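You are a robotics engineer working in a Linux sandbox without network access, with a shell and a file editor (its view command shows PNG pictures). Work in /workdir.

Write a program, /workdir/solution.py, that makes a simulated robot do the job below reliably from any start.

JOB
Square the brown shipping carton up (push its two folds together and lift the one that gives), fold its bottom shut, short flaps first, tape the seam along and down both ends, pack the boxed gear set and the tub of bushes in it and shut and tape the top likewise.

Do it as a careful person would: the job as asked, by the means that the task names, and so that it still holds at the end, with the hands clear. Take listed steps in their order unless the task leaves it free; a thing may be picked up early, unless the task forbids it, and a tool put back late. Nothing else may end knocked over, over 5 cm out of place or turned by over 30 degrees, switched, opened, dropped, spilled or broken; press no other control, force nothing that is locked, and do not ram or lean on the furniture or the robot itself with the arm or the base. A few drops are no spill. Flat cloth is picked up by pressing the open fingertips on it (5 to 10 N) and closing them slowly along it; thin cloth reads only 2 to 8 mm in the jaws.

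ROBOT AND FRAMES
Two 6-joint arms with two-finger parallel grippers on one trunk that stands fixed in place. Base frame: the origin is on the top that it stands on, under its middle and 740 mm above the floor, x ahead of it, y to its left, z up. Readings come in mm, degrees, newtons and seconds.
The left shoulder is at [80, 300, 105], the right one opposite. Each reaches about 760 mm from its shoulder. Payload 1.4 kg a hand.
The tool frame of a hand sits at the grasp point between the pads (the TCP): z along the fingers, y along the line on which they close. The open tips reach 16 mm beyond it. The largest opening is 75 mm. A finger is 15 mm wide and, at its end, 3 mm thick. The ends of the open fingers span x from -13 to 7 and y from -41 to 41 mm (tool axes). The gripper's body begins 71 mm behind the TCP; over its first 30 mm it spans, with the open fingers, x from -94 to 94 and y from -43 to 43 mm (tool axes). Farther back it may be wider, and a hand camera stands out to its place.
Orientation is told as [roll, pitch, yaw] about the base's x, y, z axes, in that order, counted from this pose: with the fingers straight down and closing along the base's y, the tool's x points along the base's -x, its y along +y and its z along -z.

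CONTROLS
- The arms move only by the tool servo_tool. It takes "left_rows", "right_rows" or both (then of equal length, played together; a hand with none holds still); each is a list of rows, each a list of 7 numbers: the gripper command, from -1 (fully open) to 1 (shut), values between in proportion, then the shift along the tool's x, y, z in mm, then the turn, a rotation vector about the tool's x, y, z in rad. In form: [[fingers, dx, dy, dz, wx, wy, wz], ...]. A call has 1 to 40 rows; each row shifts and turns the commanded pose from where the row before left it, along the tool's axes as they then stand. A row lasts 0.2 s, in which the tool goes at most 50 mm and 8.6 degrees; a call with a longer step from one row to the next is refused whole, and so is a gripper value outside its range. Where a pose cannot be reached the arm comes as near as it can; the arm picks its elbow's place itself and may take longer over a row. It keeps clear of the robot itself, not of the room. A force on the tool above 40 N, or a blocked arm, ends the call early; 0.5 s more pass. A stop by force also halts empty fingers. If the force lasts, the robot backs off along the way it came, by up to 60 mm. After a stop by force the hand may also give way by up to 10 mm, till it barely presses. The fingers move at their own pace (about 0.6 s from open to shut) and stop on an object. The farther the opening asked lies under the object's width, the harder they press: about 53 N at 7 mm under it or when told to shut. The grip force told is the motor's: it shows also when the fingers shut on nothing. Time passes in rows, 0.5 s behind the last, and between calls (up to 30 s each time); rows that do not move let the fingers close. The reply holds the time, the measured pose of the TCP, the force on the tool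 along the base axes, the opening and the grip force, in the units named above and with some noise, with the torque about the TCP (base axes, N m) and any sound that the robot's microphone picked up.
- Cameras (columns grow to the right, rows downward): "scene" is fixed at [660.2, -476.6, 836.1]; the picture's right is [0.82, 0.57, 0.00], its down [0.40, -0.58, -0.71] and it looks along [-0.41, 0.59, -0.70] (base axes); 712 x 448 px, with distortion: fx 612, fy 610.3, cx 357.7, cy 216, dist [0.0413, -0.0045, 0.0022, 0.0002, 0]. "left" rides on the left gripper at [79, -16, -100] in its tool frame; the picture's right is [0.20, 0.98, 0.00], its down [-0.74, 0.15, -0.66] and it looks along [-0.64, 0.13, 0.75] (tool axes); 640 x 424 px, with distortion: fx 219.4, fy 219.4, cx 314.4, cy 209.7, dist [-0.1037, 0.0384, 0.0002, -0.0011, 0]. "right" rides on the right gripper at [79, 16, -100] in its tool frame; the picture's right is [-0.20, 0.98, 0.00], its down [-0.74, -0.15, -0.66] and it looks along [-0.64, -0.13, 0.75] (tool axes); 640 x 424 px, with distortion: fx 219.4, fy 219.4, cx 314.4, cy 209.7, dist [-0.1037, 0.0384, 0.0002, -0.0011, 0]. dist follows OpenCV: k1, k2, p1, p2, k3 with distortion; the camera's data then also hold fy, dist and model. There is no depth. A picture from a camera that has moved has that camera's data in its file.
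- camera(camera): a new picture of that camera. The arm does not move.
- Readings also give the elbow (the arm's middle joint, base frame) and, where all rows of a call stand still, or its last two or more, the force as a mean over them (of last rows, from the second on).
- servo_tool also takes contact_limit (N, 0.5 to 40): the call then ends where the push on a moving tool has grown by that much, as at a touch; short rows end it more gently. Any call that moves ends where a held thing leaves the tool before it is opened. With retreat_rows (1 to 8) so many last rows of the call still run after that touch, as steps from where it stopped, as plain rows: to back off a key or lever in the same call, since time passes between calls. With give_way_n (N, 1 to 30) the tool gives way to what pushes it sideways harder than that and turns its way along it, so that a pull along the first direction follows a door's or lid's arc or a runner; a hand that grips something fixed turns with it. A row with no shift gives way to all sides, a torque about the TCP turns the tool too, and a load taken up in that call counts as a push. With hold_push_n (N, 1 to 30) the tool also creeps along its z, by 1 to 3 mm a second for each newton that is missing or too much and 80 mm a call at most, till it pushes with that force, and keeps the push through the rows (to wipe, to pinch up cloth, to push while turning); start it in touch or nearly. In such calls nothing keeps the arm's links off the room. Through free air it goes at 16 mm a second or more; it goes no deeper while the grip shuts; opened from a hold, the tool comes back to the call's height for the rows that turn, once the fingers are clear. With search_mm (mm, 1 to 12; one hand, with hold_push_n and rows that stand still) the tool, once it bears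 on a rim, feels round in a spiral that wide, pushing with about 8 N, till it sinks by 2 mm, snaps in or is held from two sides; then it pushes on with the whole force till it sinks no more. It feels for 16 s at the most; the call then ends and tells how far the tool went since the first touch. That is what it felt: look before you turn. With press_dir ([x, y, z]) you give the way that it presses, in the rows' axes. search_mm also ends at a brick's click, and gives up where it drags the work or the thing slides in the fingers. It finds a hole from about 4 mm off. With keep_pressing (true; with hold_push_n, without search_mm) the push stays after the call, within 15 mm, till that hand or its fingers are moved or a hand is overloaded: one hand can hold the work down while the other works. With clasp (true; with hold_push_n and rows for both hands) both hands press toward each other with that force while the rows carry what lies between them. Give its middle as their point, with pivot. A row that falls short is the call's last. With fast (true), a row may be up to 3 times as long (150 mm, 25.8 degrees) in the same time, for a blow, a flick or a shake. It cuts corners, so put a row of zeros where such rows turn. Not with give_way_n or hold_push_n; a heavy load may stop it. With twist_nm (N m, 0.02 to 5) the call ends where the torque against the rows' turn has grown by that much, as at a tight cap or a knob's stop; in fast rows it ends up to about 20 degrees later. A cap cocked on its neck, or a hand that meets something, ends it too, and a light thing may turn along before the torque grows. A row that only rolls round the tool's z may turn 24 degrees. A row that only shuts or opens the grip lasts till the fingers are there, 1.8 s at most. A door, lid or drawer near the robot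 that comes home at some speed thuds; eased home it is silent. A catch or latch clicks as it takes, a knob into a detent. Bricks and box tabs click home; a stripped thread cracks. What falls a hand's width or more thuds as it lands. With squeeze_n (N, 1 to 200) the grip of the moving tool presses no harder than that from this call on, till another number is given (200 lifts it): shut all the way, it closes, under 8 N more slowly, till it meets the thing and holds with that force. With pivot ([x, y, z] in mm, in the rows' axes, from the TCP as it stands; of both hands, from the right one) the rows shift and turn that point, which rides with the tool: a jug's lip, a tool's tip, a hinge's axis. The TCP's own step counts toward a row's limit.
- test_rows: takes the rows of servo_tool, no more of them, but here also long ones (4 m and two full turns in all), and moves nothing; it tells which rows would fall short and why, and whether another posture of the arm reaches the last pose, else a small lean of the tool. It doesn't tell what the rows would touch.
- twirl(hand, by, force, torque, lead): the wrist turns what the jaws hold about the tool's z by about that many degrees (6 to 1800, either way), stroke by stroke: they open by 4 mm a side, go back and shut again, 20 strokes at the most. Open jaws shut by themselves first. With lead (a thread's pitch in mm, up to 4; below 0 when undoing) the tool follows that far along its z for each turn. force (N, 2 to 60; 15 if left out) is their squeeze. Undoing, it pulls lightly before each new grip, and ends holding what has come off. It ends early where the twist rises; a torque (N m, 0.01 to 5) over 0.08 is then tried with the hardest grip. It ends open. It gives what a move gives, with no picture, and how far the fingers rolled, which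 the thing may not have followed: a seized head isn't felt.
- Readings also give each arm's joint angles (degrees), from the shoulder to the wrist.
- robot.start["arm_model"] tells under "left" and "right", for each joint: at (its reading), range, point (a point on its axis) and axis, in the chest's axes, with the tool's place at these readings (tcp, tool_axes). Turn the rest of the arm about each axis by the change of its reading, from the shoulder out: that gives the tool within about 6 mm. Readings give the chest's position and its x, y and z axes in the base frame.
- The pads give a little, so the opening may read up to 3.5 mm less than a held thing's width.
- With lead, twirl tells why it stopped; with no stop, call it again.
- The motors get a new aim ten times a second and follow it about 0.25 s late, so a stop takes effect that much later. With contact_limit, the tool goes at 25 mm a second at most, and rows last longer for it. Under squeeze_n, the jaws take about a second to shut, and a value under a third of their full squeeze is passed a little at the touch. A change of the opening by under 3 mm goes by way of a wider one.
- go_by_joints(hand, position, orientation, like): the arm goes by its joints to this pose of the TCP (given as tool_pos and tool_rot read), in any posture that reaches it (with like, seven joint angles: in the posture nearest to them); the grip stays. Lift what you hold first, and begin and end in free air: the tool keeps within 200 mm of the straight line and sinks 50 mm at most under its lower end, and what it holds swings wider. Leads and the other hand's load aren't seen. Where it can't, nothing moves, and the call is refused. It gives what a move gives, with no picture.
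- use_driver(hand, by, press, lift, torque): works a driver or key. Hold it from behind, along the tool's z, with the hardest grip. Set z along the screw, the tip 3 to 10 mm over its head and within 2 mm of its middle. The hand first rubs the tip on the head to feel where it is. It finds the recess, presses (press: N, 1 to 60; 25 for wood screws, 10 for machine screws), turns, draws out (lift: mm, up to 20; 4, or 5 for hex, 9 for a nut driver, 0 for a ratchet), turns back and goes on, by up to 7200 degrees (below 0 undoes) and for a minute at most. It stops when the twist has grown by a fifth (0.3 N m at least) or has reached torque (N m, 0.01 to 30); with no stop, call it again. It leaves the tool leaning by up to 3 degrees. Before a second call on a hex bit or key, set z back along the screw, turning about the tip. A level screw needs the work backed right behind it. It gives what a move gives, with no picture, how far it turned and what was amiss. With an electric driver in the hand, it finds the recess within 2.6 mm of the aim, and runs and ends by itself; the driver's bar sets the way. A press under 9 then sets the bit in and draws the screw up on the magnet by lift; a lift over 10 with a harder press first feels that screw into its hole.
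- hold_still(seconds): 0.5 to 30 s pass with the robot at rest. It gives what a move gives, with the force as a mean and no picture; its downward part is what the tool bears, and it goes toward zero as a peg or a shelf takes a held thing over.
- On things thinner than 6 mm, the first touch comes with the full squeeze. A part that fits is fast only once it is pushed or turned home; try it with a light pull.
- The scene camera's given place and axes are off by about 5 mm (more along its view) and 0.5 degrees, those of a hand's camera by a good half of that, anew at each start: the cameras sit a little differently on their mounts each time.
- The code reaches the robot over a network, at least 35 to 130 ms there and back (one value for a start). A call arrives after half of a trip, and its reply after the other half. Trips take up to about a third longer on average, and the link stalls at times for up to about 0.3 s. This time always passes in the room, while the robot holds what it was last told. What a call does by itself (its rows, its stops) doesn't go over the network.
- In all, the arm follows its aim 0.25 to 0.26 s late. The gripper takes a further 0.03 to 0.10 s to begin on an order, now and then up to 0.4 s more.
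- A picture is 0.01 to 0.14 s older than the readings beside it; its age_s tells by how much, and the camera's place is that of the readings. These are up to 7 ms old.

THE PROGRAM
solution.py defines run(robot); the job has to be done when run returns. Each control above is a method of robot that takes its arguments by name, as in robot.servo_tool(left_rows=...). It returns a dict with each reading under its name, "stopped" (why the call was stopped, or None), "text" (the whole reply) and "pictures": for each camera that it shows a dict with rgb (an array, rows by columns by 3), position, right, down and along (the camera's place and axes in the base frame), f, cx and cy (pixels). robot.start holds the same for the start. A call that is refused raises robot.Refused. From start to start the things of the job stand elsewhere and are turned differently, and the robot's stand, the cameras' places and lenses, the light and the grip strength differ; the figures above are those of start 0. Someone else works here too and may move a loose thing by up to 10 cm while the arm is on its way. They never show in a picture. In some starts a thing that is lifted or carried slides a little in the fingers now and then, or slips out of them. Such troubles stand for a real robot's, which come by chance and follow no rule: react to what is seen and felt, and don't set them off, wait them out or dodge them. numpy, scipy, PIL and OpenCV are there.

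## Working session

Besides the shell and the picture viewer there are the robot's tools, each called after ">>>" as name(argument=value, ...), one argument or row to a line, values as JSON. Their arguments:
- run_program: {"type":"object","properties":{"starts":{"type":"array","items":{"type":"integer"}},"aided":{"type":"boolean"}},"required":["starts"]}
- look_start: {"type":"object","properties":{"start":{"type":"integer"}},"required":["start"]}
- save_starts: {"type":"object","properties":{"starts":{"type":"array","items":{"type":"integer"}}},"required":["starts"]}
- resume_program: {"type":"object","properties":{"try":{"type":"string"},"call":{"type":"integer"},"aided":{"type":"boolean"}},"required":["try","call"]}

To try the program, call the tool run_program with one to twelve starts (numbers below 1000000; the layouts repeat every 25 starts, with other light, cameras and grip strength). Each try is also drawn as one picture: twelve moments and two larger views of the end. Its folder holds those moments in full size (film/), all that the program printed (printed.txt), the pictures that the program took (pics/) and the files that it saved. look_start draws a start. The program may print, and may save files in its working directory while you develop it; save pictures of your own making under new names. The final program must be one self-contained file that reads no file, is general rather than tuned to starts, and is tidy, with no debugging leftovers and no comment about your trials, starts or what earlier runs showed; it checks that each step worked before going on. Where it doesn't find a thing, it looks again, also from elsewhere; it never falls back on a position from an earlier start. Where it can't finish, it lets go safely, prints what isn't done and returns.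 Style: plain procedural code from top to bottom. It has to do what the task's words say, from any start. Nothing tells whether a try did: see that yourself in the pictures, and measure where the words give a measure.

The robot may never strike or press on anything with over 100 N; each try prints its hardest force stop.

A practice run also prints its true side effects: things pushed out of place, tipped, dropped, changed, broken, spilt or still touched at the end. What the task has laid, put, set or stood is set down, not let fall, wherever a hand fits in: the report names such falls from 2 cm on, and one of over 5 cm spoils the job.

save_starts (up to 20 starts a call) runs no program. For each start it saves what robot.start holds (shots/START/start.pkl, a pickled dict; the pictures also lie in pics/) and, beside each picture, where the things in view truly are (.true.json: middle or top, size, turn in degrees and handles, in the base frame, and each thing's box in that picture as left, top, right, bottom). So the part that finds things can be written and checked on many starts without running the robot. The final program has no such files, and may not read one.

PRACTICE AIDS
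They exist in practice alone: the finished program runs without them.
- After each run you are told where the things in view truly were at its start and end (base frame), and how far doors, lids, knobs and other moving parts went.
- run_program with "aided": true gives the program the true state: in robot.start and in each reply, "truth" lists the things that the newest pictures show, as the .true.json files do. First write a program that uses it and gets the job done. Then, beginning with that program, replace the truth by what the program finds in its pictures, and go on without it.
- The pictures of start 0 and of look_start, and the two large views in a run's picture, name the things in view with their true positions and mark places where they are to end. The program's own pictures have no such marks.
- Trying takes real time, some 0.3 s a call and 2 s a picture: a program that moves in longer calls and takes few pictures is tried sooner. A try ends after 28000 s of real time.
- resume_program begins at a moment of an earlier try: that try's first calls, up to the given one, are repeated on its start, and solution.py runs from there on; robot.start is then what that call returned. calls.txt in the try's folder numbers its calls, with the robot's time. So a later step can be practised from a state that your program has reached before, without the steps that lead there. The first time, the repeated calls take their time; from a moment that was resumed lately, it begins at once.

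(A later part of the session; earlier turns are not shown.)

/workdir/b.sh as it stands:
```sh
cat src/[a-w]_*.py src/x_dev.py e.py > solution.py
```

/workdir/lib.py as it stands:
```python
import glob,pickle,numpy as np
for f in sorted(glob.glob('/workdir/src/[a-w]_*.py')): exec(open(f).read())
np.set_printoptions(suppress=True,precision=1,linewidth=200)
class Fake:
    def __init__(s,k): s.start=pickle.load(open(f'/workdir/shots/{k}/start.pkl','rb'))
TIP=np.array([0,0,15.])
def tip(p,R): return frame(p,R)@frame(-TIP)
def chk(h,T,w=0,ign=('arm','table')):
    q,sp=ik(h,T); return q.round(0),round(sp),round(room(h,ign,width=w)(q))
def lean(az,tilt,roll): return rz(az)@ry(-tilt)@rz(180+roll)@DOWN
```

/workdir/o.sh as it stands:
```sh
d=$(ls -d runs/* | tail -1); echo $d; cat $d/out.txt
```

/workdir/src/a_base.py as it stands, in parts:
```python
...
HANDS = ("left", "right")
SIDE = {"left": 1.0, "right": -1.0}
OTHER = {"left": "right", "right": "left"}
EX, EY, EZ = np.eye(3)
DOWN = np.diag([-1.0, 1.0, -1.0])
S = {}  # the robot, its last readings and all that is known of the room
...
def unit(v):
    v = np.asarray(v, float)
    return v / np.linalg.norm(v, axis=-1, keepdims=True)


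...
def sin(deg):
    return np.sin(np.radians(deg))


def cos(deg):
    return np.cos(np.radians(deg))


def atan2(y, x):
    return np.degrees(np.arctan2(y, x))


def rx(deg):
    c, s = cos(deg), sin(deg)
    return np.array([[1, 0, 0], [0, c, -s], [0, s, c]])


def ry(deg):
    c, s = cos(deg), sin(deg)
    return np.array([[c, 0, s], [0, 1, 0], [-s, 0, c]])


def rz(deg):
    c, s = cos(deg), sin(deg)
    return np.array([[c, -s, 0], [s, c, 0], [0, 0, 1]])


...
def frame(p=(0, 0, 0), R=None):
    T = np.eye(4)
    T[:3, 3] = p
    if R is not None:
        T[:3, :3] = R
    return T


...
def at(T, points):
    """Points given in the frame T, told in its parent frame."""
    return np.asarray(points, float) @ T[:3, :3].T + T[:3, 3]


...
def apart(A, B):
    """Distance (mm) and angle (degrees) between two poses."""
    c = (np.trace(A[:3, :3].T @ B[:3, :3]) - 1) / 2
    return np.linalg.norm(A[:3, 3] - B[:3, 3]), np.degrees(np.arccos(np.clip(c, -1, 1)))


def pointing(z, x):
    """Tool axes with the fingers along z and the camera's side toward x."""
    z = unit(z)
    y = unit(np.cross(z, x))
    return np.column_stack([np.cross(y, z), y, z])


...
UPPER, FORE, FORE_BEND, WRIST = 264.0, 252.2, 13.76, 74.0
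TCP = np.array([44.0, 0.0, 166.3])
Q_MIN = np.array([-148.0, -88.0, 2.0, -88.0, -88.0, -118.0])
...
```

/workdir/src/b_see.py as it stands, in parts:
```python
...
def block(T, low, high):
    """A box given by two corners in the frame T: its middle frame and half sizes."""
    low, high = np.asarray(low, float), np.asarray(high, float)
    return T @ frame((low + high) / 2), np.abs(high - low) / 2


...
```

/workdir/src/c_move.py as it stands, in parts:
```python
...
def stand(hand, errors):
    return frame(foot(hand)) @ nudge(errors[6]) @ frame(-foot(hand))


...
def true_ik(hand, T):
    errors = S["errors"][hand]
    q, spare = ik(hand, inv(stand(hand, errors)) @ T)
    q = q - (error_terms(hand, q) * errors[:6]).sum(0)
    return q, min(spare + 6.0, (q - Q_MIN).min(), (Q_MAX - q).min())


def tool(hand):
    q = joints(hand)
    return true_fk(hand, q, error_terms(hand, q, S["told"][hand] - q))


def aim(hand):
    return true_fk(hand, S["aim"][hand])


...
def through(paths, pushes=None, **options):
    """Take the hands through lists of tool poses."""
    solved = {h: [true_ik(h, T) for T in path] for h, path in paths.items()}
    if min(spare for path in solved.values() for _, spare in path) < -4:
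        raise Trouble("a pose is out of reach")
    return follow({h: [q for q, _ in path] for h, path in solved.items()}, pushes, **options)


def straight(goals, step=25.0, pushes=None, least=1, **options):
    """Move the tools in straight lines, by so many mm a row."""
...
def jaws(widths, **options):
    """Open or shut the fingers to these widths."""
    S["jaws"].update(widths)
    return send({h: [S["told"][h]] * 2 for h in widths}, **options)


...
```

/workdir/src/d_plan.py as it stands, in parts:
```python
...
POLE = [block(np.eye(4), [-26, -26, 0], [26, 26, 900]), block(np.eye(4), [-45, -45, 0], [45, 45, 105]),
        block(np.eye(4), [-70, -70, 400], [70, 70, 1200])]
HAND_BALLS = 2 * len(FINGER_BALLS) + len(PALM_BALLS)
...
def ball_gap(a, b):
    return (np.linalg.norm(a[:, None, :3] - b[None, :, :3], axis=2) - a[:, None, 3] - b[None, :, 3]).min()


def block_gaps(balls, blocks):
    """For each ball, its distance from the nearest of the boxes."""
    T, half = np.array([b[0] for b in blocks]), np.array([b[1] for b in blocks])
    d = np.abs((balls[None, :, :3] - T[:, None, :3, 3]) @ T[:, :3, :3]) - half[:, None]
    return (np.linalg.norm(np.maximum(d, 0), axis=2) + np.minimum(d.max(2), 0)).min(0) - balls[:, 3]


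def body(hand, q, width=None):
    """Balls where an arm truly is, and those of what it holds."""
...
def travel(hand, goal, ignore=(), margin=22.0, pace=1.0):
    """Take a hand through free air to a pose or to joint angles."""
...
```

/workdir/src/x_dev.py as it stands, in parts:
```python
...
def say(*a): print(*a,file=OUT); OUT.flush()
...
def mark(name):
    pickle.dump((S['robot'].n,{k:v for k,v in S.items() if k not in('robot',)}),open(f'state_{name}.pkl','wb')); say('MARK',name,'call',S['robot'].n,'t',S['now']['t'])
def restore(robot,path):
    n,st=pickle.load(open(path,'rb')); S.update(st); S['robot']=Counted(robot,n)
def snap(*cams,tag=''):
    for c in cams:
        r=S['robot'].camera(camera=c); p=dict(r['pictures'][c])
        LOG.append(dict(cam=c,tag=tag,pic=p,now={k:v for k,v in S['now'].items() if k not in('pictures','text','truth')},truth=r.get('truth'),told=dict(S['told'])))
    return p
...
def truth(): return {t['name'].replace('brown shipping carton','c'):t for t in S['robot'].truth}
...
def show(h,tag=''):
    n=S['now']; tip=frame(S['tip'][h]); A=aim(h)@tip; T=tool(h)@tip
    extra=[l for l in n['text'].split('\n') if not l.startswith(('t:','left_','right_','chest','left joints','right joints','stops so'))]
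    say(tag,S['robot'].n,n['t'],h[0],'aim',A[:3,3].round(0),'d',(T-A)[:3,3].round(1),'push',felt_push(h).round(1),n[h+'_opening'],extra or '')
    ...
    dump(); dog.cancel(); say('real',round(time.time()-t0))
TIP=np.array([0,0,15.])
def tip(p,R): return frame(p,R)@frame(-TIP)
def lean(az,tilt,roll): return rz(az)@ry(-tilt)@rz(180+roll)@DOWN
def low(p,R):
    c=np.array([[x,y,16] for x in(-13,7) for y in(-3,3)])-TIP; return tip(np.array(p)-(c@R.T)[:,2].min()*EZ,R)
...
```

View /workdir/v/a.png

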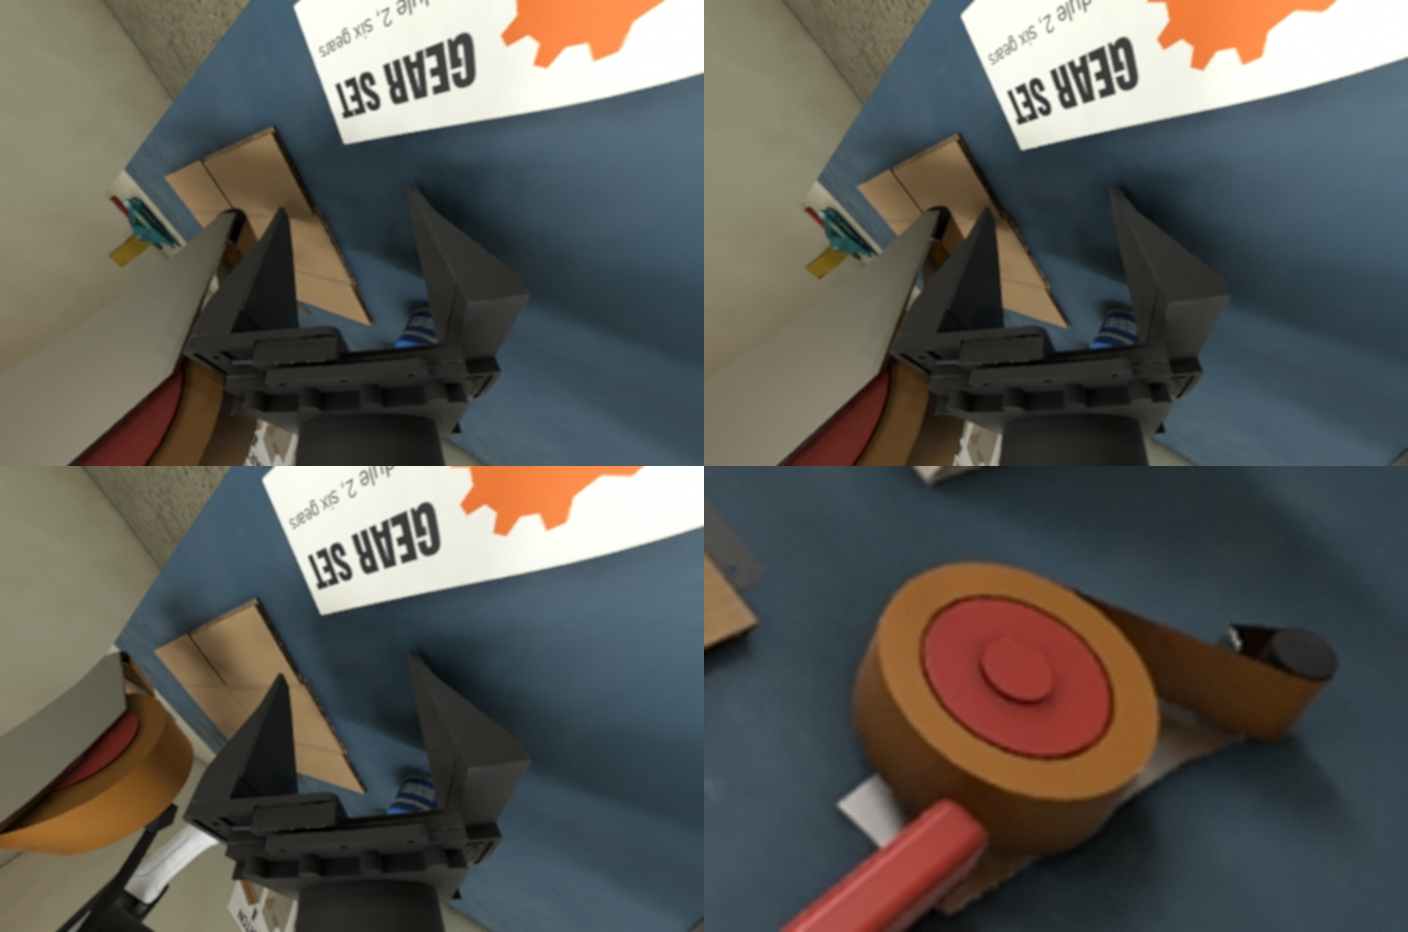

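```bash
cd /workdir && cat > src/e_things.py <<'E'


# ---------------------------------------------------------------- the things of the job

LONG, WIDE, HIGH, CARD, FLAP = 210.0, 150.0, 96.0, 4.0, 75.0
FLAT = 2.0  # the angle between the walls of the flat carton
ON_SIDE = rx(90)
ROLLER, ROLLER_RADIUS = np.array([141.0, -44.0, 29.0]), 12.0
GUN_GRIP = frame([-58, -17, 20], pointing(-EZ, EX))
GUN_BALLS = np.array([[141, -44, 16, 14], [141, -44, 42, 14], [115, -25, 14, 16], [115, -25, 44, 16], [90, -15, 29, 30],
                      [58, 8, 29, 37], [33, 33, 29, 37], [8, 8, 29, 37], [33, -17, 29, 37], [-25, -17, 15, 25],
                      [-110, -17, 29, 20], [-140, -17, 29, 20]], float)


def carton(T, angle, flaps=None):
    """A carton's state. Its frame is at its middle, x along the seam and z toward flaps 0 to 3."""
    return {"T": T, "angle": float(angle), "flaps": np.zeros(8) if flaps is None else np.array(flaps, float)}


def wall_frames(box):
    """The middles of the walls' inner faces (short, short, long, long), each with y pointing inward."""
    T, a = box["T"], box["angle"]
    across = WIDE / 2 * np.array([cos(a), sin(a), 0])
    return [T @ frame(-LONG / 2 * EX, rz(a - 180)), T @ frame(LONG / 2 * EX, rz(a)),
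            T @ frame(-across), T @ frame(across, rz(180))]


def flap_frame(box, k, angle=None):
    """A flap's frame on its crease: z toward its free edge, y toward its inner side."""
    upright = frame(R=np.eye(3) if k < 4 else ry(180))
    crease = HIGH / 2 - (CARD if k % 4 < 2 else 0)
    return wall_frames(box)[k % 4] @ upright @ frame(crease * EZ, rx(-(box["flaps"][k] if angle is None else angle)))


def carton_blocks(box):
    """Four walls and eight flaps."""
    halves = [WIDE / 2, WIDE / 2, LONG / 2, LONG / 2]
    tops = [HIGH / 2 - CARD] * 2 + [HIGH / 2] * 2
    walls = [block(W, [-w, -CARD, -h], [w, 0, h]) for W, w, h in zip(wall_frames(box), halves, tops)]
    return walls + [block(flap_frame(box, k), [3 - halves[k % 4], -CARD, 0], [halves[k % 4] - 3, 0, FLAP])
                    for k in range(8)]


def lying(fold, angle):
    """The carton on its side; fold is a frame on the table at the fold that stays down."""
    return carton(fold @ frame([(LONG + WIDE * cos(angle)) / 2, 0, CARD + WIDE / 2 * sin(angle)], ON_SIDE), angle)


def moved(box, T):
    return carton(T, box["angle"], box["flaps"])


def spun(box):
    """The same carton, told in a frame that is turned half round its z."""
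    return carton(box["T"] @ frame(R=rz(180)), box["angle"], box["flaps"][[1, 0, 3, 2, 5, 4, 7, 6]])


def upended(box):
    """The same carton, told in a frame that is turned half round its x."""
    return carton(box["T"] @ frame(R=rx(180)), 180 - box["angle"], box["flaps"][[4, 5, 7, 6, 0, 1, 3, 2]])


def yaw_of(T):
    return atan2(T[1, 0], T[0, 0])


def spot(x, y, yaw, z=0.0):
    return frame([x, y, z], rz(yaw))


def note_carton(box):
    S["box"], S["things"]["carton"] = box, carton_blocks(box)
    return box
E
cat >> src/d_plan.py <<'E'


def lean(azimuth, tilt, roll):
    """Tool axes: the fingers tilt from straight down toward an azimuth; without roll the camera is on top."""
    return rz(azimuth) @ ry(-tilt) @ rz(180 + roll) @ DOWN


def tip_at(point, R):
    return frame(point, R) @ frame(-TIP)


def ease(hand, T, shapes, width=0.0, mate=None):
    """How well a pose at work suits an arm: the least of its clearances, in mm."""
    q, spare = true_ik(hand, T)
    balls, _ = body(hand, q, width)
    others = POLE + [b for name, thing in S["things"].items() if name != "carton" for b in thing]
    gaps = [2.0 * spare - 8, block_gaps(balls[:-3], others).min(), (balls[8:-3, 2] - balls[8:-3, 3]).min() + 8,
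            ball_gap(balls[:HAND_BALLS + 2], balls[-7:]) - 4]
    if shapes:
        gaps.append(block_gaps(balls[10:-3], shapes).min() + 8)
    if mate is not None:
        gaps.append(ball_gap(balls[:-3], mate) + 4)
    return np.array(gaps)


def best_leans(hand, points, shapes, wish, stiff=(1.0, 1.0, 0.3), width=0.0, mates=None):
    """Poses with the fingertips at these points, leaning as nearly as wished at the first and the last."""
    wish = np.broadcast_to(np.asarray(wish, float), (2, 3))
    n = len(points)
    picks = np.unique(np.linspace(0, n - 1, 4).round().astype(int))
    mate_balls = {i: None if mates is None else body(OTHER[hand], true_ik(OTHER[hand], mates[i])[0], 0.0)[0] for i in picks}

    def pose(x, i):
        return tip_at(points[i], lean(*(x[0] + (x[1] - x[0]) * i / max(n - 1, 1))))

    def misfit(x):
        x = x.reshape(2, 3)
        lack = [np.maximum(20 - ease(hand, pose(x, i), shapes[i], width, mate_balls[i]), 0) for i in picks]
        return np.concatenate(lack + [0.2 * ((x - wish) * stiff).ravel(), 0.1 * (x[1] - x[0] - wish[1] + wish[0])])

    x = least_squares(misfit, wish.ravel(), diff_step=1e-4, x_scale=10.0, max_nfev=14, ftol=0.01).x
    return [pose(x.reshape(2, 3), i) for i in range(n)]
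E
sed -i 's/^TCP = np.array(\[44.0, 0.0, 166.3\])/TCP, TIP = np.array([44.0, 0.0, 166.3]), np.array([0.0, 0.0, 15.0])/' src/a_base.py
python3 - <<'E'
s=open('/workdir/src/x_dev.py').read()
s=s.replace("TIP=np.array([0,0,15.])\n","").replace("def lean(az,tilt,roll): return rz(az)@ry(-tilt)@rz(180+roll)@DOWN\n","")
s+='''
WALLS=['left','right','front','back']
def true_box(T=None):
    T=T or truth(); names=[f'c {w} wall' for w in WALLS]+[f'c {w} {e} flap' for e in ('bottom','top') for w in WALLS]; names[2]='c'
    old=S.setdefault('tb',dict(a=2.,f=np.zeros(8)))
    for n in names[:2]:
        if n in T: old['a']=T[n]['now']
    if names[3] in T: old['a']=180-T[names[3]]['now']
    for k in range(8):
        if names[4+k] in T: old['f'][k]=T[names[4+k]]['now']
    B=carton_blocks(carton(np.eye(4),old['a'],old['f'])); I=[i for i,n in enumerate(names) if n in T]
    P=np.array([B[i][0][:3,3] for i in I]); Q=np.array([T[names[i]]['centre'] for i in I])
    R=Rotation.align_vectors(Q-Q.mean(0),P-P.mean(0))[0].as_matrix()
    return carton(frame(Q.mean(0)-R@P.mean(0),R),old['a'],old['f'])
def like(b,guess):
    return min([b,spun(b),upended(b),spun(upended(b))],key=lambda c:apart(c['T'],guess['T'])[1])
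def tell(tag=''):
    b=true_box(); b=like(b,S['box']) if 'box' in S else b
    e=Rotation.from_matrix(b['T'][:3,:3]).as_euler('xyz',degrees=True)
    say('   T',tag,b['T'][:3,3].round(0),'rpy',e.round(0),'a',round(b['angle'],1),b['flaps'].round(0))
def true_find(guess=None):
    return note_carton(like(true_box(),guess or S['box']))
'''
open('/workdir/src/x_dev.py','w').write(s)
s=open('/workdir/lib.py').read()
open('/workdir/lib.py','w').write(s.replace("def lean(az,tilt,roll): return rz(az)@ry(-tilt)@rz(180+roll)@DOWN\n",""))
E
cat > src/h_work.py <<'E'


# ---------------------------------------------------------------- squaring the carton

def tip(hand):
    return at(tool(hand), S["tip"][hand])


def shifted(T, by):
    return frame(by) @ T


def use_fingertips(widths):
    for h in widths:
        S["tip"][h] = TIP
    if any(abs(S["jaws"][h] - w) > 0.5 for h, w in widths.items()):
        jaws(widths, squeeze_n=200)


def low_fold(box):
    """The frame on the table at the fold that stays down."""
    corner = at(box["T"], [-(LONG + WIDE * cos(box["angle"])) / 2, -WIDE / 2 * sin(box["angle"]), 0])
    return spot(corner[0], corner[1], yaw_of(box["T"]))


def open_flat():
    """Push the folds together and lift the one that gives, till the walls stand."""
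    fold = low_fold(S["box"])
    along, yaw = fold[:3, 0], yaw_of(fold)
    lifter = "left" if along[1] > 0 else "right"
    stop, s = OTHER[lifter], SIDE[lifter]
    use_fingertips({lifter: 0, stop: 0})

    def lifting(point, tilt, skew=0.0):
        return tip_at(point, lean(yaw + 180 - s * skew, tilt, -90 * s))

    def stopping(point, tilt):
        return tip_at(point, lean(yaw, tilt, 90 * s))

    rest = at(fold, [-9, 0, -2])
    travel(lifter, lifting(at(fold, [385, 0, 35]), 15, 8))
    travel(stop, stopping(at(fold, [-20, 0, 35]), 20))
    straight({lifter: lifting(at(fold, [380, 0, 3]), 15, 8), stop: stopping(at(fold, [-12, 0, 3]), 20)}, 6)
    straight({stop: stopping(rest, 20)}, 3, {stop: -14 * EZ}, least=3)
    straight({lifter: lifting(at(fold, [346, 0, 2]), 15, 8)}, 4)
    straight({lifter: aim(lifter), stop: aim(stop)}, 4, {lifter: -4 * along, stop: -18 * EZ}, least=2)
    A = tip(stop) * [1, 1, 0] + 2 * EZ
    span = np.linalg.norm((tip(lifter) - A)[:2])
    along = unit((tip(lifter) - A) * [1, 1, 0])

    def slope(rise):
        return along * cos(rise) + EZ * sin(rise)

    def squeezing(rise, bevel):
        return {lifter: lifting(A + (span - 3) * slope(rise), bevel - rise), stop: stopping(rest, bevel + rise)}

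    straight(squeezing(8, 15), 8)
    straight(squeezing(16, 15), 8, {lifter: -6 * slope(16)})
    for force, bevels in ((22, (15, 9, 3)), (26, (3, 9, 15, 20)), (30, (20, 14, 8, 2))):
        for bevel in bevels:
            straight(squeezing(16, bevel), 4, {lifter: -force * slope(16), stop: 0.2 * force * along - 19 * EZ}, least=4)
            given = span - np.linalg.norm(tip(lifter) - tip(stop))
            say('squeeze', force, bevel, round(given, 1)); tell()  #D
            if given > 11:
                break
        if given > 11:
            break
    else:
        straight(squeezing(16, 15), 4, {lifter: -5 * slope(16), stop: -12 * EZ}, least=5)
        straight(squeezing(0, 15), 8)
        straight({lifter: shifted(aim(lifter), 35 * along + 5 * EZ), stop: shifted(aim(stop), 20 * EZ - 15 * along)},
                 8, {h: np.zeros(3) for h in HANDS})
        return False
    fold = spot(*(tip(stop) + 4 * along)[:2], atan2(along[1], along[0]))

    def rim(angle):
        return at(fold, [LONG + 143 * cos(angle) + 4, 0, 143 * sin(angle) - 2])

    def push(angle):
        return -5.0 * unit(rim(angle) - fold[:3, 3])

    straight({lifter: lifting(rim(40), 5), stop: stopping(rest, 48)}, 6, {lifter: push(40), stop: -10 * EZ}, least=5)
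    show(lifter); tell()  #D
    angles = np.arange(43, 101, 3.0)
    path = [lifting(rim(a), np.interp(a, [40, 100], [5, 30])) for a in angles]
    through({lifter: path}, {lifter: [push(a) for a in angles]})
    show(lifter); tell()  #D
    through({lifter: path[::-1][:-2]}, {lifter: np.zeros(3)})
    straight({lifter: shifted(aim(lifter), 30 * along)}, 10)
    note_carton(lying(fold, 55))
    return True


def overbend():
    """Lean the walls well past upright, since the creases spring back."""
    box = S["box"]
    fold = low_fold(box)
    along, yaw = fold[:3, 0], yaw_of(fold)
    hand = "left" if along[1] > 0 else "right"
    stop = OTHER[hand]

    def top(angle, above=0.0):
        point = at(fold, [LONG - 22 + WIDE * cos(angle), 0, 2 * CARD + WIDE * sin(angle) + above])
        return tip_at(point, lean(yaw + 180, np.interp(angle, [50, 130], [15, 25]), -75 * SIDE[hand]))

    def push(angle):
        spring = np.interp(angle - box["angle"], [0, 40, 80], [0, 3.5, 4.7])
        return fold[:3, :3] @ ry(-angle) @ [-8.0, 0, spring]

    travel(hand, top(box["angle"], 25), margin=12)
    straight({hand: top(box["angle"], -3)}, 5)
    straight({hand: aim(hand)}, 5, {hand: push(box["angle"])}, least=2)
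    show(hand); tell()  #D
    first, second = np.linspace(box["angle"], 100, 14)[1:], np.linspace(100, 134, 11)[1:]
    through({hand: [top(a, -3) for a in first]}, {hand: [push(a) for a in first]})
    show(hand); tell()  #D
    straight({stop: shifted(aim(stop), 25 * EZ - 110 * along)}, 20, {stop: np.zeros(3)})
    through({hand: [top(a, -3) for a in second]}, {hand: [push(a) for a in second]})
    show(hand); tell()  #D
    back = np.linspace(134, 82, 14)[1:]
    through({hand: [top(a, -3) for a in back]},
            {hand: [fold[:3, :3] @ ry(-a) @ [-6.0, 0, 4.7 * (a - 82) / 52] for a in back]})
    show(hand); tell()  #D
    straight({hand: aim(hand)}, 5, {hand: np.zeros(3)}, least=2)
    straight({hand: top(82, 22)}, 8)
    note_carton(lying(fold, 81))
E
cat > e.py <<'E'
def trial(robot):
    restore(robot,'/workdir/runs/010_start9/state_flat.pkl')
    note_carton(true_box()); tell()
    say(open_flat()); snap('scene'); tell(); true_find()
    mark('open')
    overbend(); snap('scene'); tell(); true_find()
    mark('sq')
E
sh b.sh
```

```text
(no output)
```

>>> resume_program(
  try="010_start9",
  call=43,
  aided=true,
)

```text
start 9: the program ran to its end; ended at 70 s after 6 calls; force stops 0; side effects: order box is still touched; order box right is still touched; picture: runs/021_start9/film.png
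truly, at the start (base frame, mm): brown shipping carton middle [215.0, 140.0, 2.0], turned 90.0 degrees; boxed gear set middle [346.0, -104.0, 18.0], turned 88.0 degrees; brown shipping carton inside top [257.0, 140.0, 79.0], turned 90.0 degrees; tub of bushes middle [132.0, -51.0, 19.0], turned 80.0 degrees; brown shipping carton back bottom flap middle [301.0, 290.0, 11.0], turned to 0.0 degrees (shut 90.0, open 0.0); blue plug middle [325.0, -444.0, 7.0], turned -90.0 degrees; brown shipping carton back wall middle [215.0, 290.0, 11.0], turned to 178.0 degrees (shut 90.0, open 0.0); brown shipping carton front bottom flap middle [301.0, 140.0, 2.0], turned to 0.0 degrees (shut 90.0, open 0.0); brown shipping carton left bottom flap middle [297.0, 110.0, 8.0], turned to 0.0 degrees (shut 90.0, open 0.0); blue plug middle [325.0, -496.0, 7.0], turned -90.0 degrees; brown shipping carton left wall middle [215.0, 110.0, 8.0], turned to 2.0 degrees (shut 90.0, open 0.0); brown shipping carton back top flap middle [129.0, 290.0, 11.0], turned to 0.0 degrees (shut 90.0, open 0.0); blue motor lead middle [201.0, -470.0, 3.0]; brown shipping carton front top flap middle [129.0, 140.0, 2.0], turned to 0.0 degrees (shut 90.0, open 0.0); brown shipping carton left top flap middle [133.0, 110.0, 8.0], turned to 0.0 degrees (shut 90.0, open 0.0); red tape gun middle [186.0, 541.0, 29.0], turned -170.0 degrees
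truly, at the end (base frame, mm): brown shipping carton middle [195.0, -15.0, 2.0], turned 82.0 degrees; boxed gear set middle [349.0, -310.0, 18.0], turned 88.0 degrees; brown shipping carton inside top [237.0, -20.0, 79.0], turned 82.0 degrees; tub of bushes middle [248.0, -336.0, 19.0], turned 80.0 degrees; brown shipping carton left wall middle [191.0, -45.0, 8.0], turned to 2.0 degrees (shut 90.0, open 0.0); brown shipping carton right wall middle [218.0, 164.0, 4.0], turned to 2.0 degrees (shut 90.0, open 0.0); brown shipping carton back wall middle [215.0, 134.0, 11.0], turned to 178.0 degrees (shut 90.0, open 0.0); brown shipping carton left bottom flap middle [273.0, -55.0, 8.0], turned to 0.0 degrees (shut 90.0, open 0.0); brown shipping carton right bottom flap middle [300.0, 153.0, 4.0], turned to -0.0 degrees (shut 90.0, open 0.0); brown shipping carton right top flap middle [137.0, 175.0, 4.0], turned to -0.0 degrees (shut 90.0, open 0.0); brown shipping carton left top flap middle [109.0, -34.0, 8.0], turned to 0.0 degrees (shut 90.0, open 0.0); brown shipping carton front bottom flap middle [280.0, -26.0, 2.0], turned to 0.0 degrees (shut 90.0, open 0.0); brown shipping carton back bottom flap middle [300.0, 123.0, 11.0], turned to 0.0 degrees (shut 90.0, open 0.0); brown shipping carton back top flap middle [129.0, 145.0, 11.0], turned to 0.0 degrees (shut 90.0, open 0.0); brown shipping carton front top flap middle [109.0, -3.0, 2.0], turned to 0.0 degrees (shut 90.0, open 0.0); red tape gun middle [186.0, 541.0, 29.0], turned -170.0 degrees
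truly, parts that move: brown shipping carton back bottom flap turns from 90 (shut) to 0 (open) degrees: 0 at the start, 0 to 0 on the way, 0 at the end; brown shipping carton back wall turns from 90 (shut) to 0 (open) degrees: 178 at the start, 178 to 178 on the way, 178 at the end; brown shipping carton front bottom flap turns from 90 (shut) to 0 (open) degrees: 0 at the start, 0 to 0 on the way, 0 at the end; brown shipping carton left bottom flap turns from 90 (shut) to 0 (open) degrees: 0 at the start, 0 to 0 on the way, 0 at the end; brown shipping carton left wall turns from 90 (shut) to 0 (open) degrees: 2 at the start, 2 to 2 on the way, 2 at the end; brown shipping carton back top flap turns from 90 (shut) to 0 (open) degrees: 0 at the start, 0 to 0 on the way, 0 at the end; brown shipping carton front top flap turns from 90 (shut) to 0 (open) degrees: 0 at the start, 0 to 0 on the way, 0 at the end; brown shipping carton left top flap turns from 90 (shut) to 0 (open) degrees: 0 at the start, 0 to 0 on the way, 0 at the end
```

```bash
cd /workdir && sh o.sh 
```

```text
runs/021_start9
   T  [208.  78.   6.] rpy [90.  0. 83.] a 2.0 [ 0. -0.  0.  0.  0. -0.  0.  0.]
Traceback (most recent call last):
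  File "solution.py", line 860, in run
    try: trial(robot)
  File "solution.py", line 898, in trial
    say(open_flat()); snap('scene'); tell(); true_find()
  File "solution.py", line 734, in open_flat
    A = tip(stop) * [1, 1, 0] + 2 * EZ
TypeError: tip() missing 1 required positional argument: 'R'


real 7
```

```bash
cd /workdir && ls && wc -l src/*.py e.py && cat b.sh o.sh && cat src/a_base.py src/b_see.py
```

```text
b.sh
e.py
lib.py
o.sh
p.py
pics
runs
shots
solution.py
src
start0
t1.py
t2.py
t3.py
t4.py
t5.py
t6.py
tools.py
v
  160 src/a_base.py
   93 src/b_see.py
  206 src/c_move.py
  155 src/d_plan.py
   73 src/e_things.py
  126 src/h_work.py
   81 src/x_dev.py
    7 e.py
  901 total
cat src/[a-w]_*.py src/x_dev.py e.py > solution.py
d=$(ls -d runs/* | tail -1); echo $d; cat $d/out.txt
import cv2
import numpy as np
from scipy.optimize import least_squares
from scipy.spatial.transform import Rotation

HANDS = ("left", "right")
SIDE = {"left": 1.0, "right": -1.0}
OTHER = {"left": "right", "right": "left"}
EX, EY, EZ = np.eye(3)
DOWN = np.diag([-1.0, 1.0, -1.0])

S = {}  # the robot, its last readings and all that is known of the room


class Trouble(Exception):
    """A step could not be done."""


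# ---------------------------------------------------------------- frames

def unit(v):
    v = np.asarray(v, float)
    return v / np.linalg.norm(v, axis=-1, keepdims=True)


def wrap(deg):
    return (deg + 180.0) % 360.0 - 180.0


def sin(deg):
    return np.sin(np.radians(deg))


def cos(deg):
    return np.cos(np.radians(deg))


def atan2(y, x):
    return np.degrees(np.arctan2(y, x))


def rx(deg):
    c, s = cos(deg), sin(deg)
    return np.array([[1, 0, 0], [0, c, -s], [0, s, c]])


def ry(deg):
    c, s = cos(deg), sin(deg)
    return np.array([[c, 0, s], [0, 1, 0], [-s, 0, c]])


def rz(deg):
    c, s = cos(deg), sin(deg)
    return np.array([[c, -s, 0], [s, c, 0], [0, 0, 1]])


def turn(vector):
    """Rotation matrix of a rotation vector in radians."""
    return cv2.Rodrigues(np.asarray(vector, float))[0]


def turn_vector(R):
    return Rotation.from_matrix(R).as_rotvec()


def frame(p=(0, 0, 0), R=None):
    T = np.eye(4)
    T[:3, 3] = p
    if R is not None:
        T[:3, :3] = R
    return T


def inv(T):
    return frame(-T[:3, :3].T @ T[:3, 3], T[:3, :3].T)


def at(T, points):
    """Points given in the frame T, told in its parent frame."""
    return np.asarray(points, float) @ T[:3, :3].T + T[:3, 3]


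def between(A, B, t):
    R = A[:3, :3] @ turn(t * turn_vector(A[:3, :3].T @ B[:3, :3]))
    return frame(A[:3, 3] + t * (B[:3, 3] - A[:3, 3]), R)


def apart(A, B):
    """Distance (mm) and angle (degrees) between two poses."""
    c = (np.trace(A[:3, :3].T @ B[:3, :3]) - 1) / 2
    return np.linalg.norm(A[:3, 3] - B[:3, 3]), np.degrees(np.arccos(np.clip(c, -1, 1)))


def pointing(z, x):
    """Tool axes with the fingers along z and the camera's side toward x."""
    z = unit(z)
    y = unit(np.cross(z, x))
    return np.column_stack([np.cross(y, z), y, z])


# ---------------------------------------------------------------- kinematics

UPPER, FORE, FORE_BEND, WRIST = 264.0, 252.2, 13.76, 74.0
TCP, TIP = np.array([44.0, 0.0, 166.3]), np.array([0.0, 0.0, 15.0])
Q_MIN = np.array([-148.0, -88.0, 2.0, -88.0, -88.0, -118.0])
Q_MAX = np.array([148.0, 118.0, 175.0, 88.0, 88.0, 118.0])


def foot(hand):
    return np.array([60.0, 300.0 * SIDE[hand], 105.0])


def chain(hand, q):
    """Tool pose, and a point and the axis of each joint."""
    R1 = rz(q[0])
    shoulder = foot(hand) + 20.0 * R1[:, 0]
    elbow = shoulder + UPPER * (R1 @ ry(q[1]))[:, 2]
    fore = elbow + FORE * (R1 @ ry(q[1] + q[2] - FORE_BEND))[:, 2]
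    R4 = R1 @ ry(q[1] + q[2] + q[3])
    wrist = fore + WRIST * R4[:, 2]
    R = R4 @ rx(-q[4]) @ rz(q[5])
    points = np.array([foot(hand), shoulder, elbow, fore, wrist, wrist])
    axes = np.array([EZ, R1[:, 1], R1[:, 1], R1[:, 1], -R4[:, 0], R[:, 2]])
    return frame(wrist + R @ TCP, R), points, axes


def fk(hand, q):
    return chain(hand, q)[0]


def ik(hand, T):
    """Joint angles for a tool pose, and how many degrees the tightest joint has to spare."""
    R = T[:3, :3]
    w = T[:3, 3] - R @ TCP - foot(hand)
    q1 = atan2(w[1], w[0])
    L = rz(-q1) @ R
    q5 = np.degrees(np.arcsin(np.clip(L[1, 2], -1, 1)))
    pitch = (atan2(L[0, 2], L[2, 2]) + 40.0) % 360.0 - 40.0
    M = rx(q5) @ ry(-pitch) @ L
    r = np.hypot(w[0], w[1]) - 20.0 - WRIST * sin(pitch)
    z = w[2] - WRIST * cos(pitch)
    c = (r * r + z * z - UPPER ** 2 - FORE ** 2) / (2 * UPPER * FORE)
    bend = np.degrees(np.arccos(np.clip(c, -1, 1)))
    q2 = atan2(r, z) - atan2(FORE * sin(bend), UPPER + FORE * cos(bend))
    q3 = bend + FORE_BEND
    q = np.array([q1, q2, q3, pitch - q2 - q3, q5, atan2(M[1, 0], M[0, 0])])
    spare = min((q - Q_MIN).min(), (Q_MAX - q).min(), bend - 10.0 - 100.0 * max(c - 1, 0))
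    return q, spare


def joints(hand):
    a = S["now"][hand + "_joint angles"]
    s = SIDE[hand]
    return np.array([-s * a[0], a[1], a[3], a[4], s * (a[5] - 90.0), -s * a[6]])


def read_pose(hand):
    R = Rotation.from_euler("xyz", S["now"][hand + "_tool_rot"], degrees=True).as_matrix()
    return frame(S["now"][hand + "_tool_pos"], R @ DOWN)


# ---------------------------------------------------------------- shapes

FINGER_BALLS = np.array([[0, 1.5, 12, 4], [-3, 3, 0, 7], [-2, 6, -15, 9], [-16, 5, -13, 8], [-2, 10, -32, 12],
                         [-24, 9, -30, 11], [-2, 13, -50, 14], [-26, 13, -50, 14], [-50, 13, -54, 13],
                         [-76, 13, -62, 13]])
PALM_BALLS = np.array([[-22, 22, -82, 24], [-22, -22, -82, 24], [-66, 22, -84, 26], [-66, -22, -84, 26],
                       [-44, 0, -112, 32], [-44, 0, -150, 31], [-44, 0, -180, 31], [-82, 0, -112, 20],
                       [10, -7, -115, 9], [35, -10, -115, 9], [58, -13, -112, 9], [82, -16, -108, 19]], float)


def hand_balls(hand, T, opening):
    """Balls (x, y, z, radius) that cover a hand, fingers first."""
    finger = FINGER_BALLS + [0, opening / 2, 0, 0]
    both = np.stack([finger, finger * [1, -1, 1, 1]], 1).reshape(-1, 4)
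    balls = np.vstack([both, PALM_BALLS * [1, SIDE[hand], 1, 1]])
    return np.column_stack([at(T, balls[:, :3]), balls[:, 3]])


def arm_balls(hand, q, opening):
    """Balls that cover an arm, hand first."""
    T, p, a = chain(hand, q)
    back = rz(q[0]) @ ry(q[1] + q[2]) @ (-60.0 * EX)
    balls = [[*(p[4] + 62 * a[4]), 36], [*(p[3] + 25 * a[4] + 0.3 * (p[4] - p[3])), 36], [*p[3], 42]]
    balls += [[*(p[3] + t * (p[2] + back - p[3])), 35] for t in (0.2, 0.4, 0.6, 0.8)]
    balls += [[*(p[2] + 0.2 * back), 50]]
    balls += [[*(p[2] + t * (p[1] - p[2])), 38] for t in (0.2, 0.4, 0.6, 0.8)]
    return np.vstack([hand_balls(hand, T, opening), balls, [[*p[1], 45], [*(p[0] - 60 * EZ), 42]]])


def block(T, low, high):
    """A box given by two corners in the frame T: its middle frame and half sizes."""
    low, high = np.asarray(low, float), np.asarray(high, float)
    return T @ frame((low + high) / 2), np.abs(high - low) / 2


def first_hit(origin, rays, blocks):
    """How far each ray goes till it meets one of the boxes, and which one."""
    best, which = np.full(len(rays), np.inf), np.full(len(rays), -1)
    for k, (T, half) in enumerate(blocks):
        o = T[:3, :3].T @ (origin - T[:3, 3])
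        d = rays @ T[:3, :3] + 1e-12
        a, b = (-half - o) / d, (half - o) / d
        near, far = np.minimum(a, b).max(1), np.maximum(a, b).min(1)
        hit = (near < far) & (near > 0) & (near < best)
        best[hit], which[hit] = near[hit], k
    return best, which


def behind_balls(origin, points, balls, margin):
    d = points - origin
    reach = np.linalg.norm(d, axis=1)
    c = balls[:, :3] - origin
    along = (d / reach[:, None]) @ c.T
    off = (c * c).sum(1) - along ** 2
    size = balls[:, 3] + np.minimum(margin, 0.03 * np.linalg.norm(c, axis=1))
    return ((off < size ** 2) & (along > 0) & (along < reach[:, None] + balls[:, 3])).any(1)


# ---------------------------------------------------------------- cameras

def camera_frame(picture):
    R = np.column_stack([picture["right"], picture["down"], picture["along"]])
    u, _, vt = np.linalg.svd(R)
    return frame(picture["position"], u @ vt)


def project(view, points, T=None):
    """Pixels of points; those outside the lens's field land far outside the picture."""
    X = at(inv(view["T"] if T is None else T), points)
    z = np.maximum(X[..., 2], 1e-3)
    x, y = X[..., 0] / z, X[..., 1] / z
    k1, k2, p1, p2, k3 = view["dist"]
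    r2 = np.minimum(x * x + y * y, 4.5)
    s = 1 + r2 * (k1 + r2 * (k2 + r2 * k3))
    x, y = np.clip(x, -9, 9), np.clip(y, -9, 9)
    u = view["f"] * (x * s + 2 * p1 * x * y + p2 * (r2 + 2 * x * x)) + view["cx"]
    v = view["fy"] * (y * s + p1 * (r2 + 2 * y * y) + 2 * p2 * x * y) + view["cy"]
    return np.stack([u, v], -1)


def in_picture(view, uv, margin=2):
    h, w = view["rgb"].shape[:2]
    return (uv[..., 0] > margin) & (uv[..., 0] < w - 1 - margin) & (uv[..., 1] > margin) & (uv[..., 1] < h - 1 - margin)


def sample(image, uv):
    """Values of an image at pixels given in an array of any shape."""
    flat = np.asarray(uv, np.float32).reshape(-1, 2)
    grid = np.resize(flat, (len(flat) // 1000 + 1, 1000, 2))
    out = cv2.remap(image, grid, None, cv2.INTER_LINEAR, borderMode=cv2.BORDER_REPLICATE)
    return out.reshape(-1, *image.shape[2:])[:len(flat)].reshape(*np.shape(uv)[:-1], *image.shape[2:])
```

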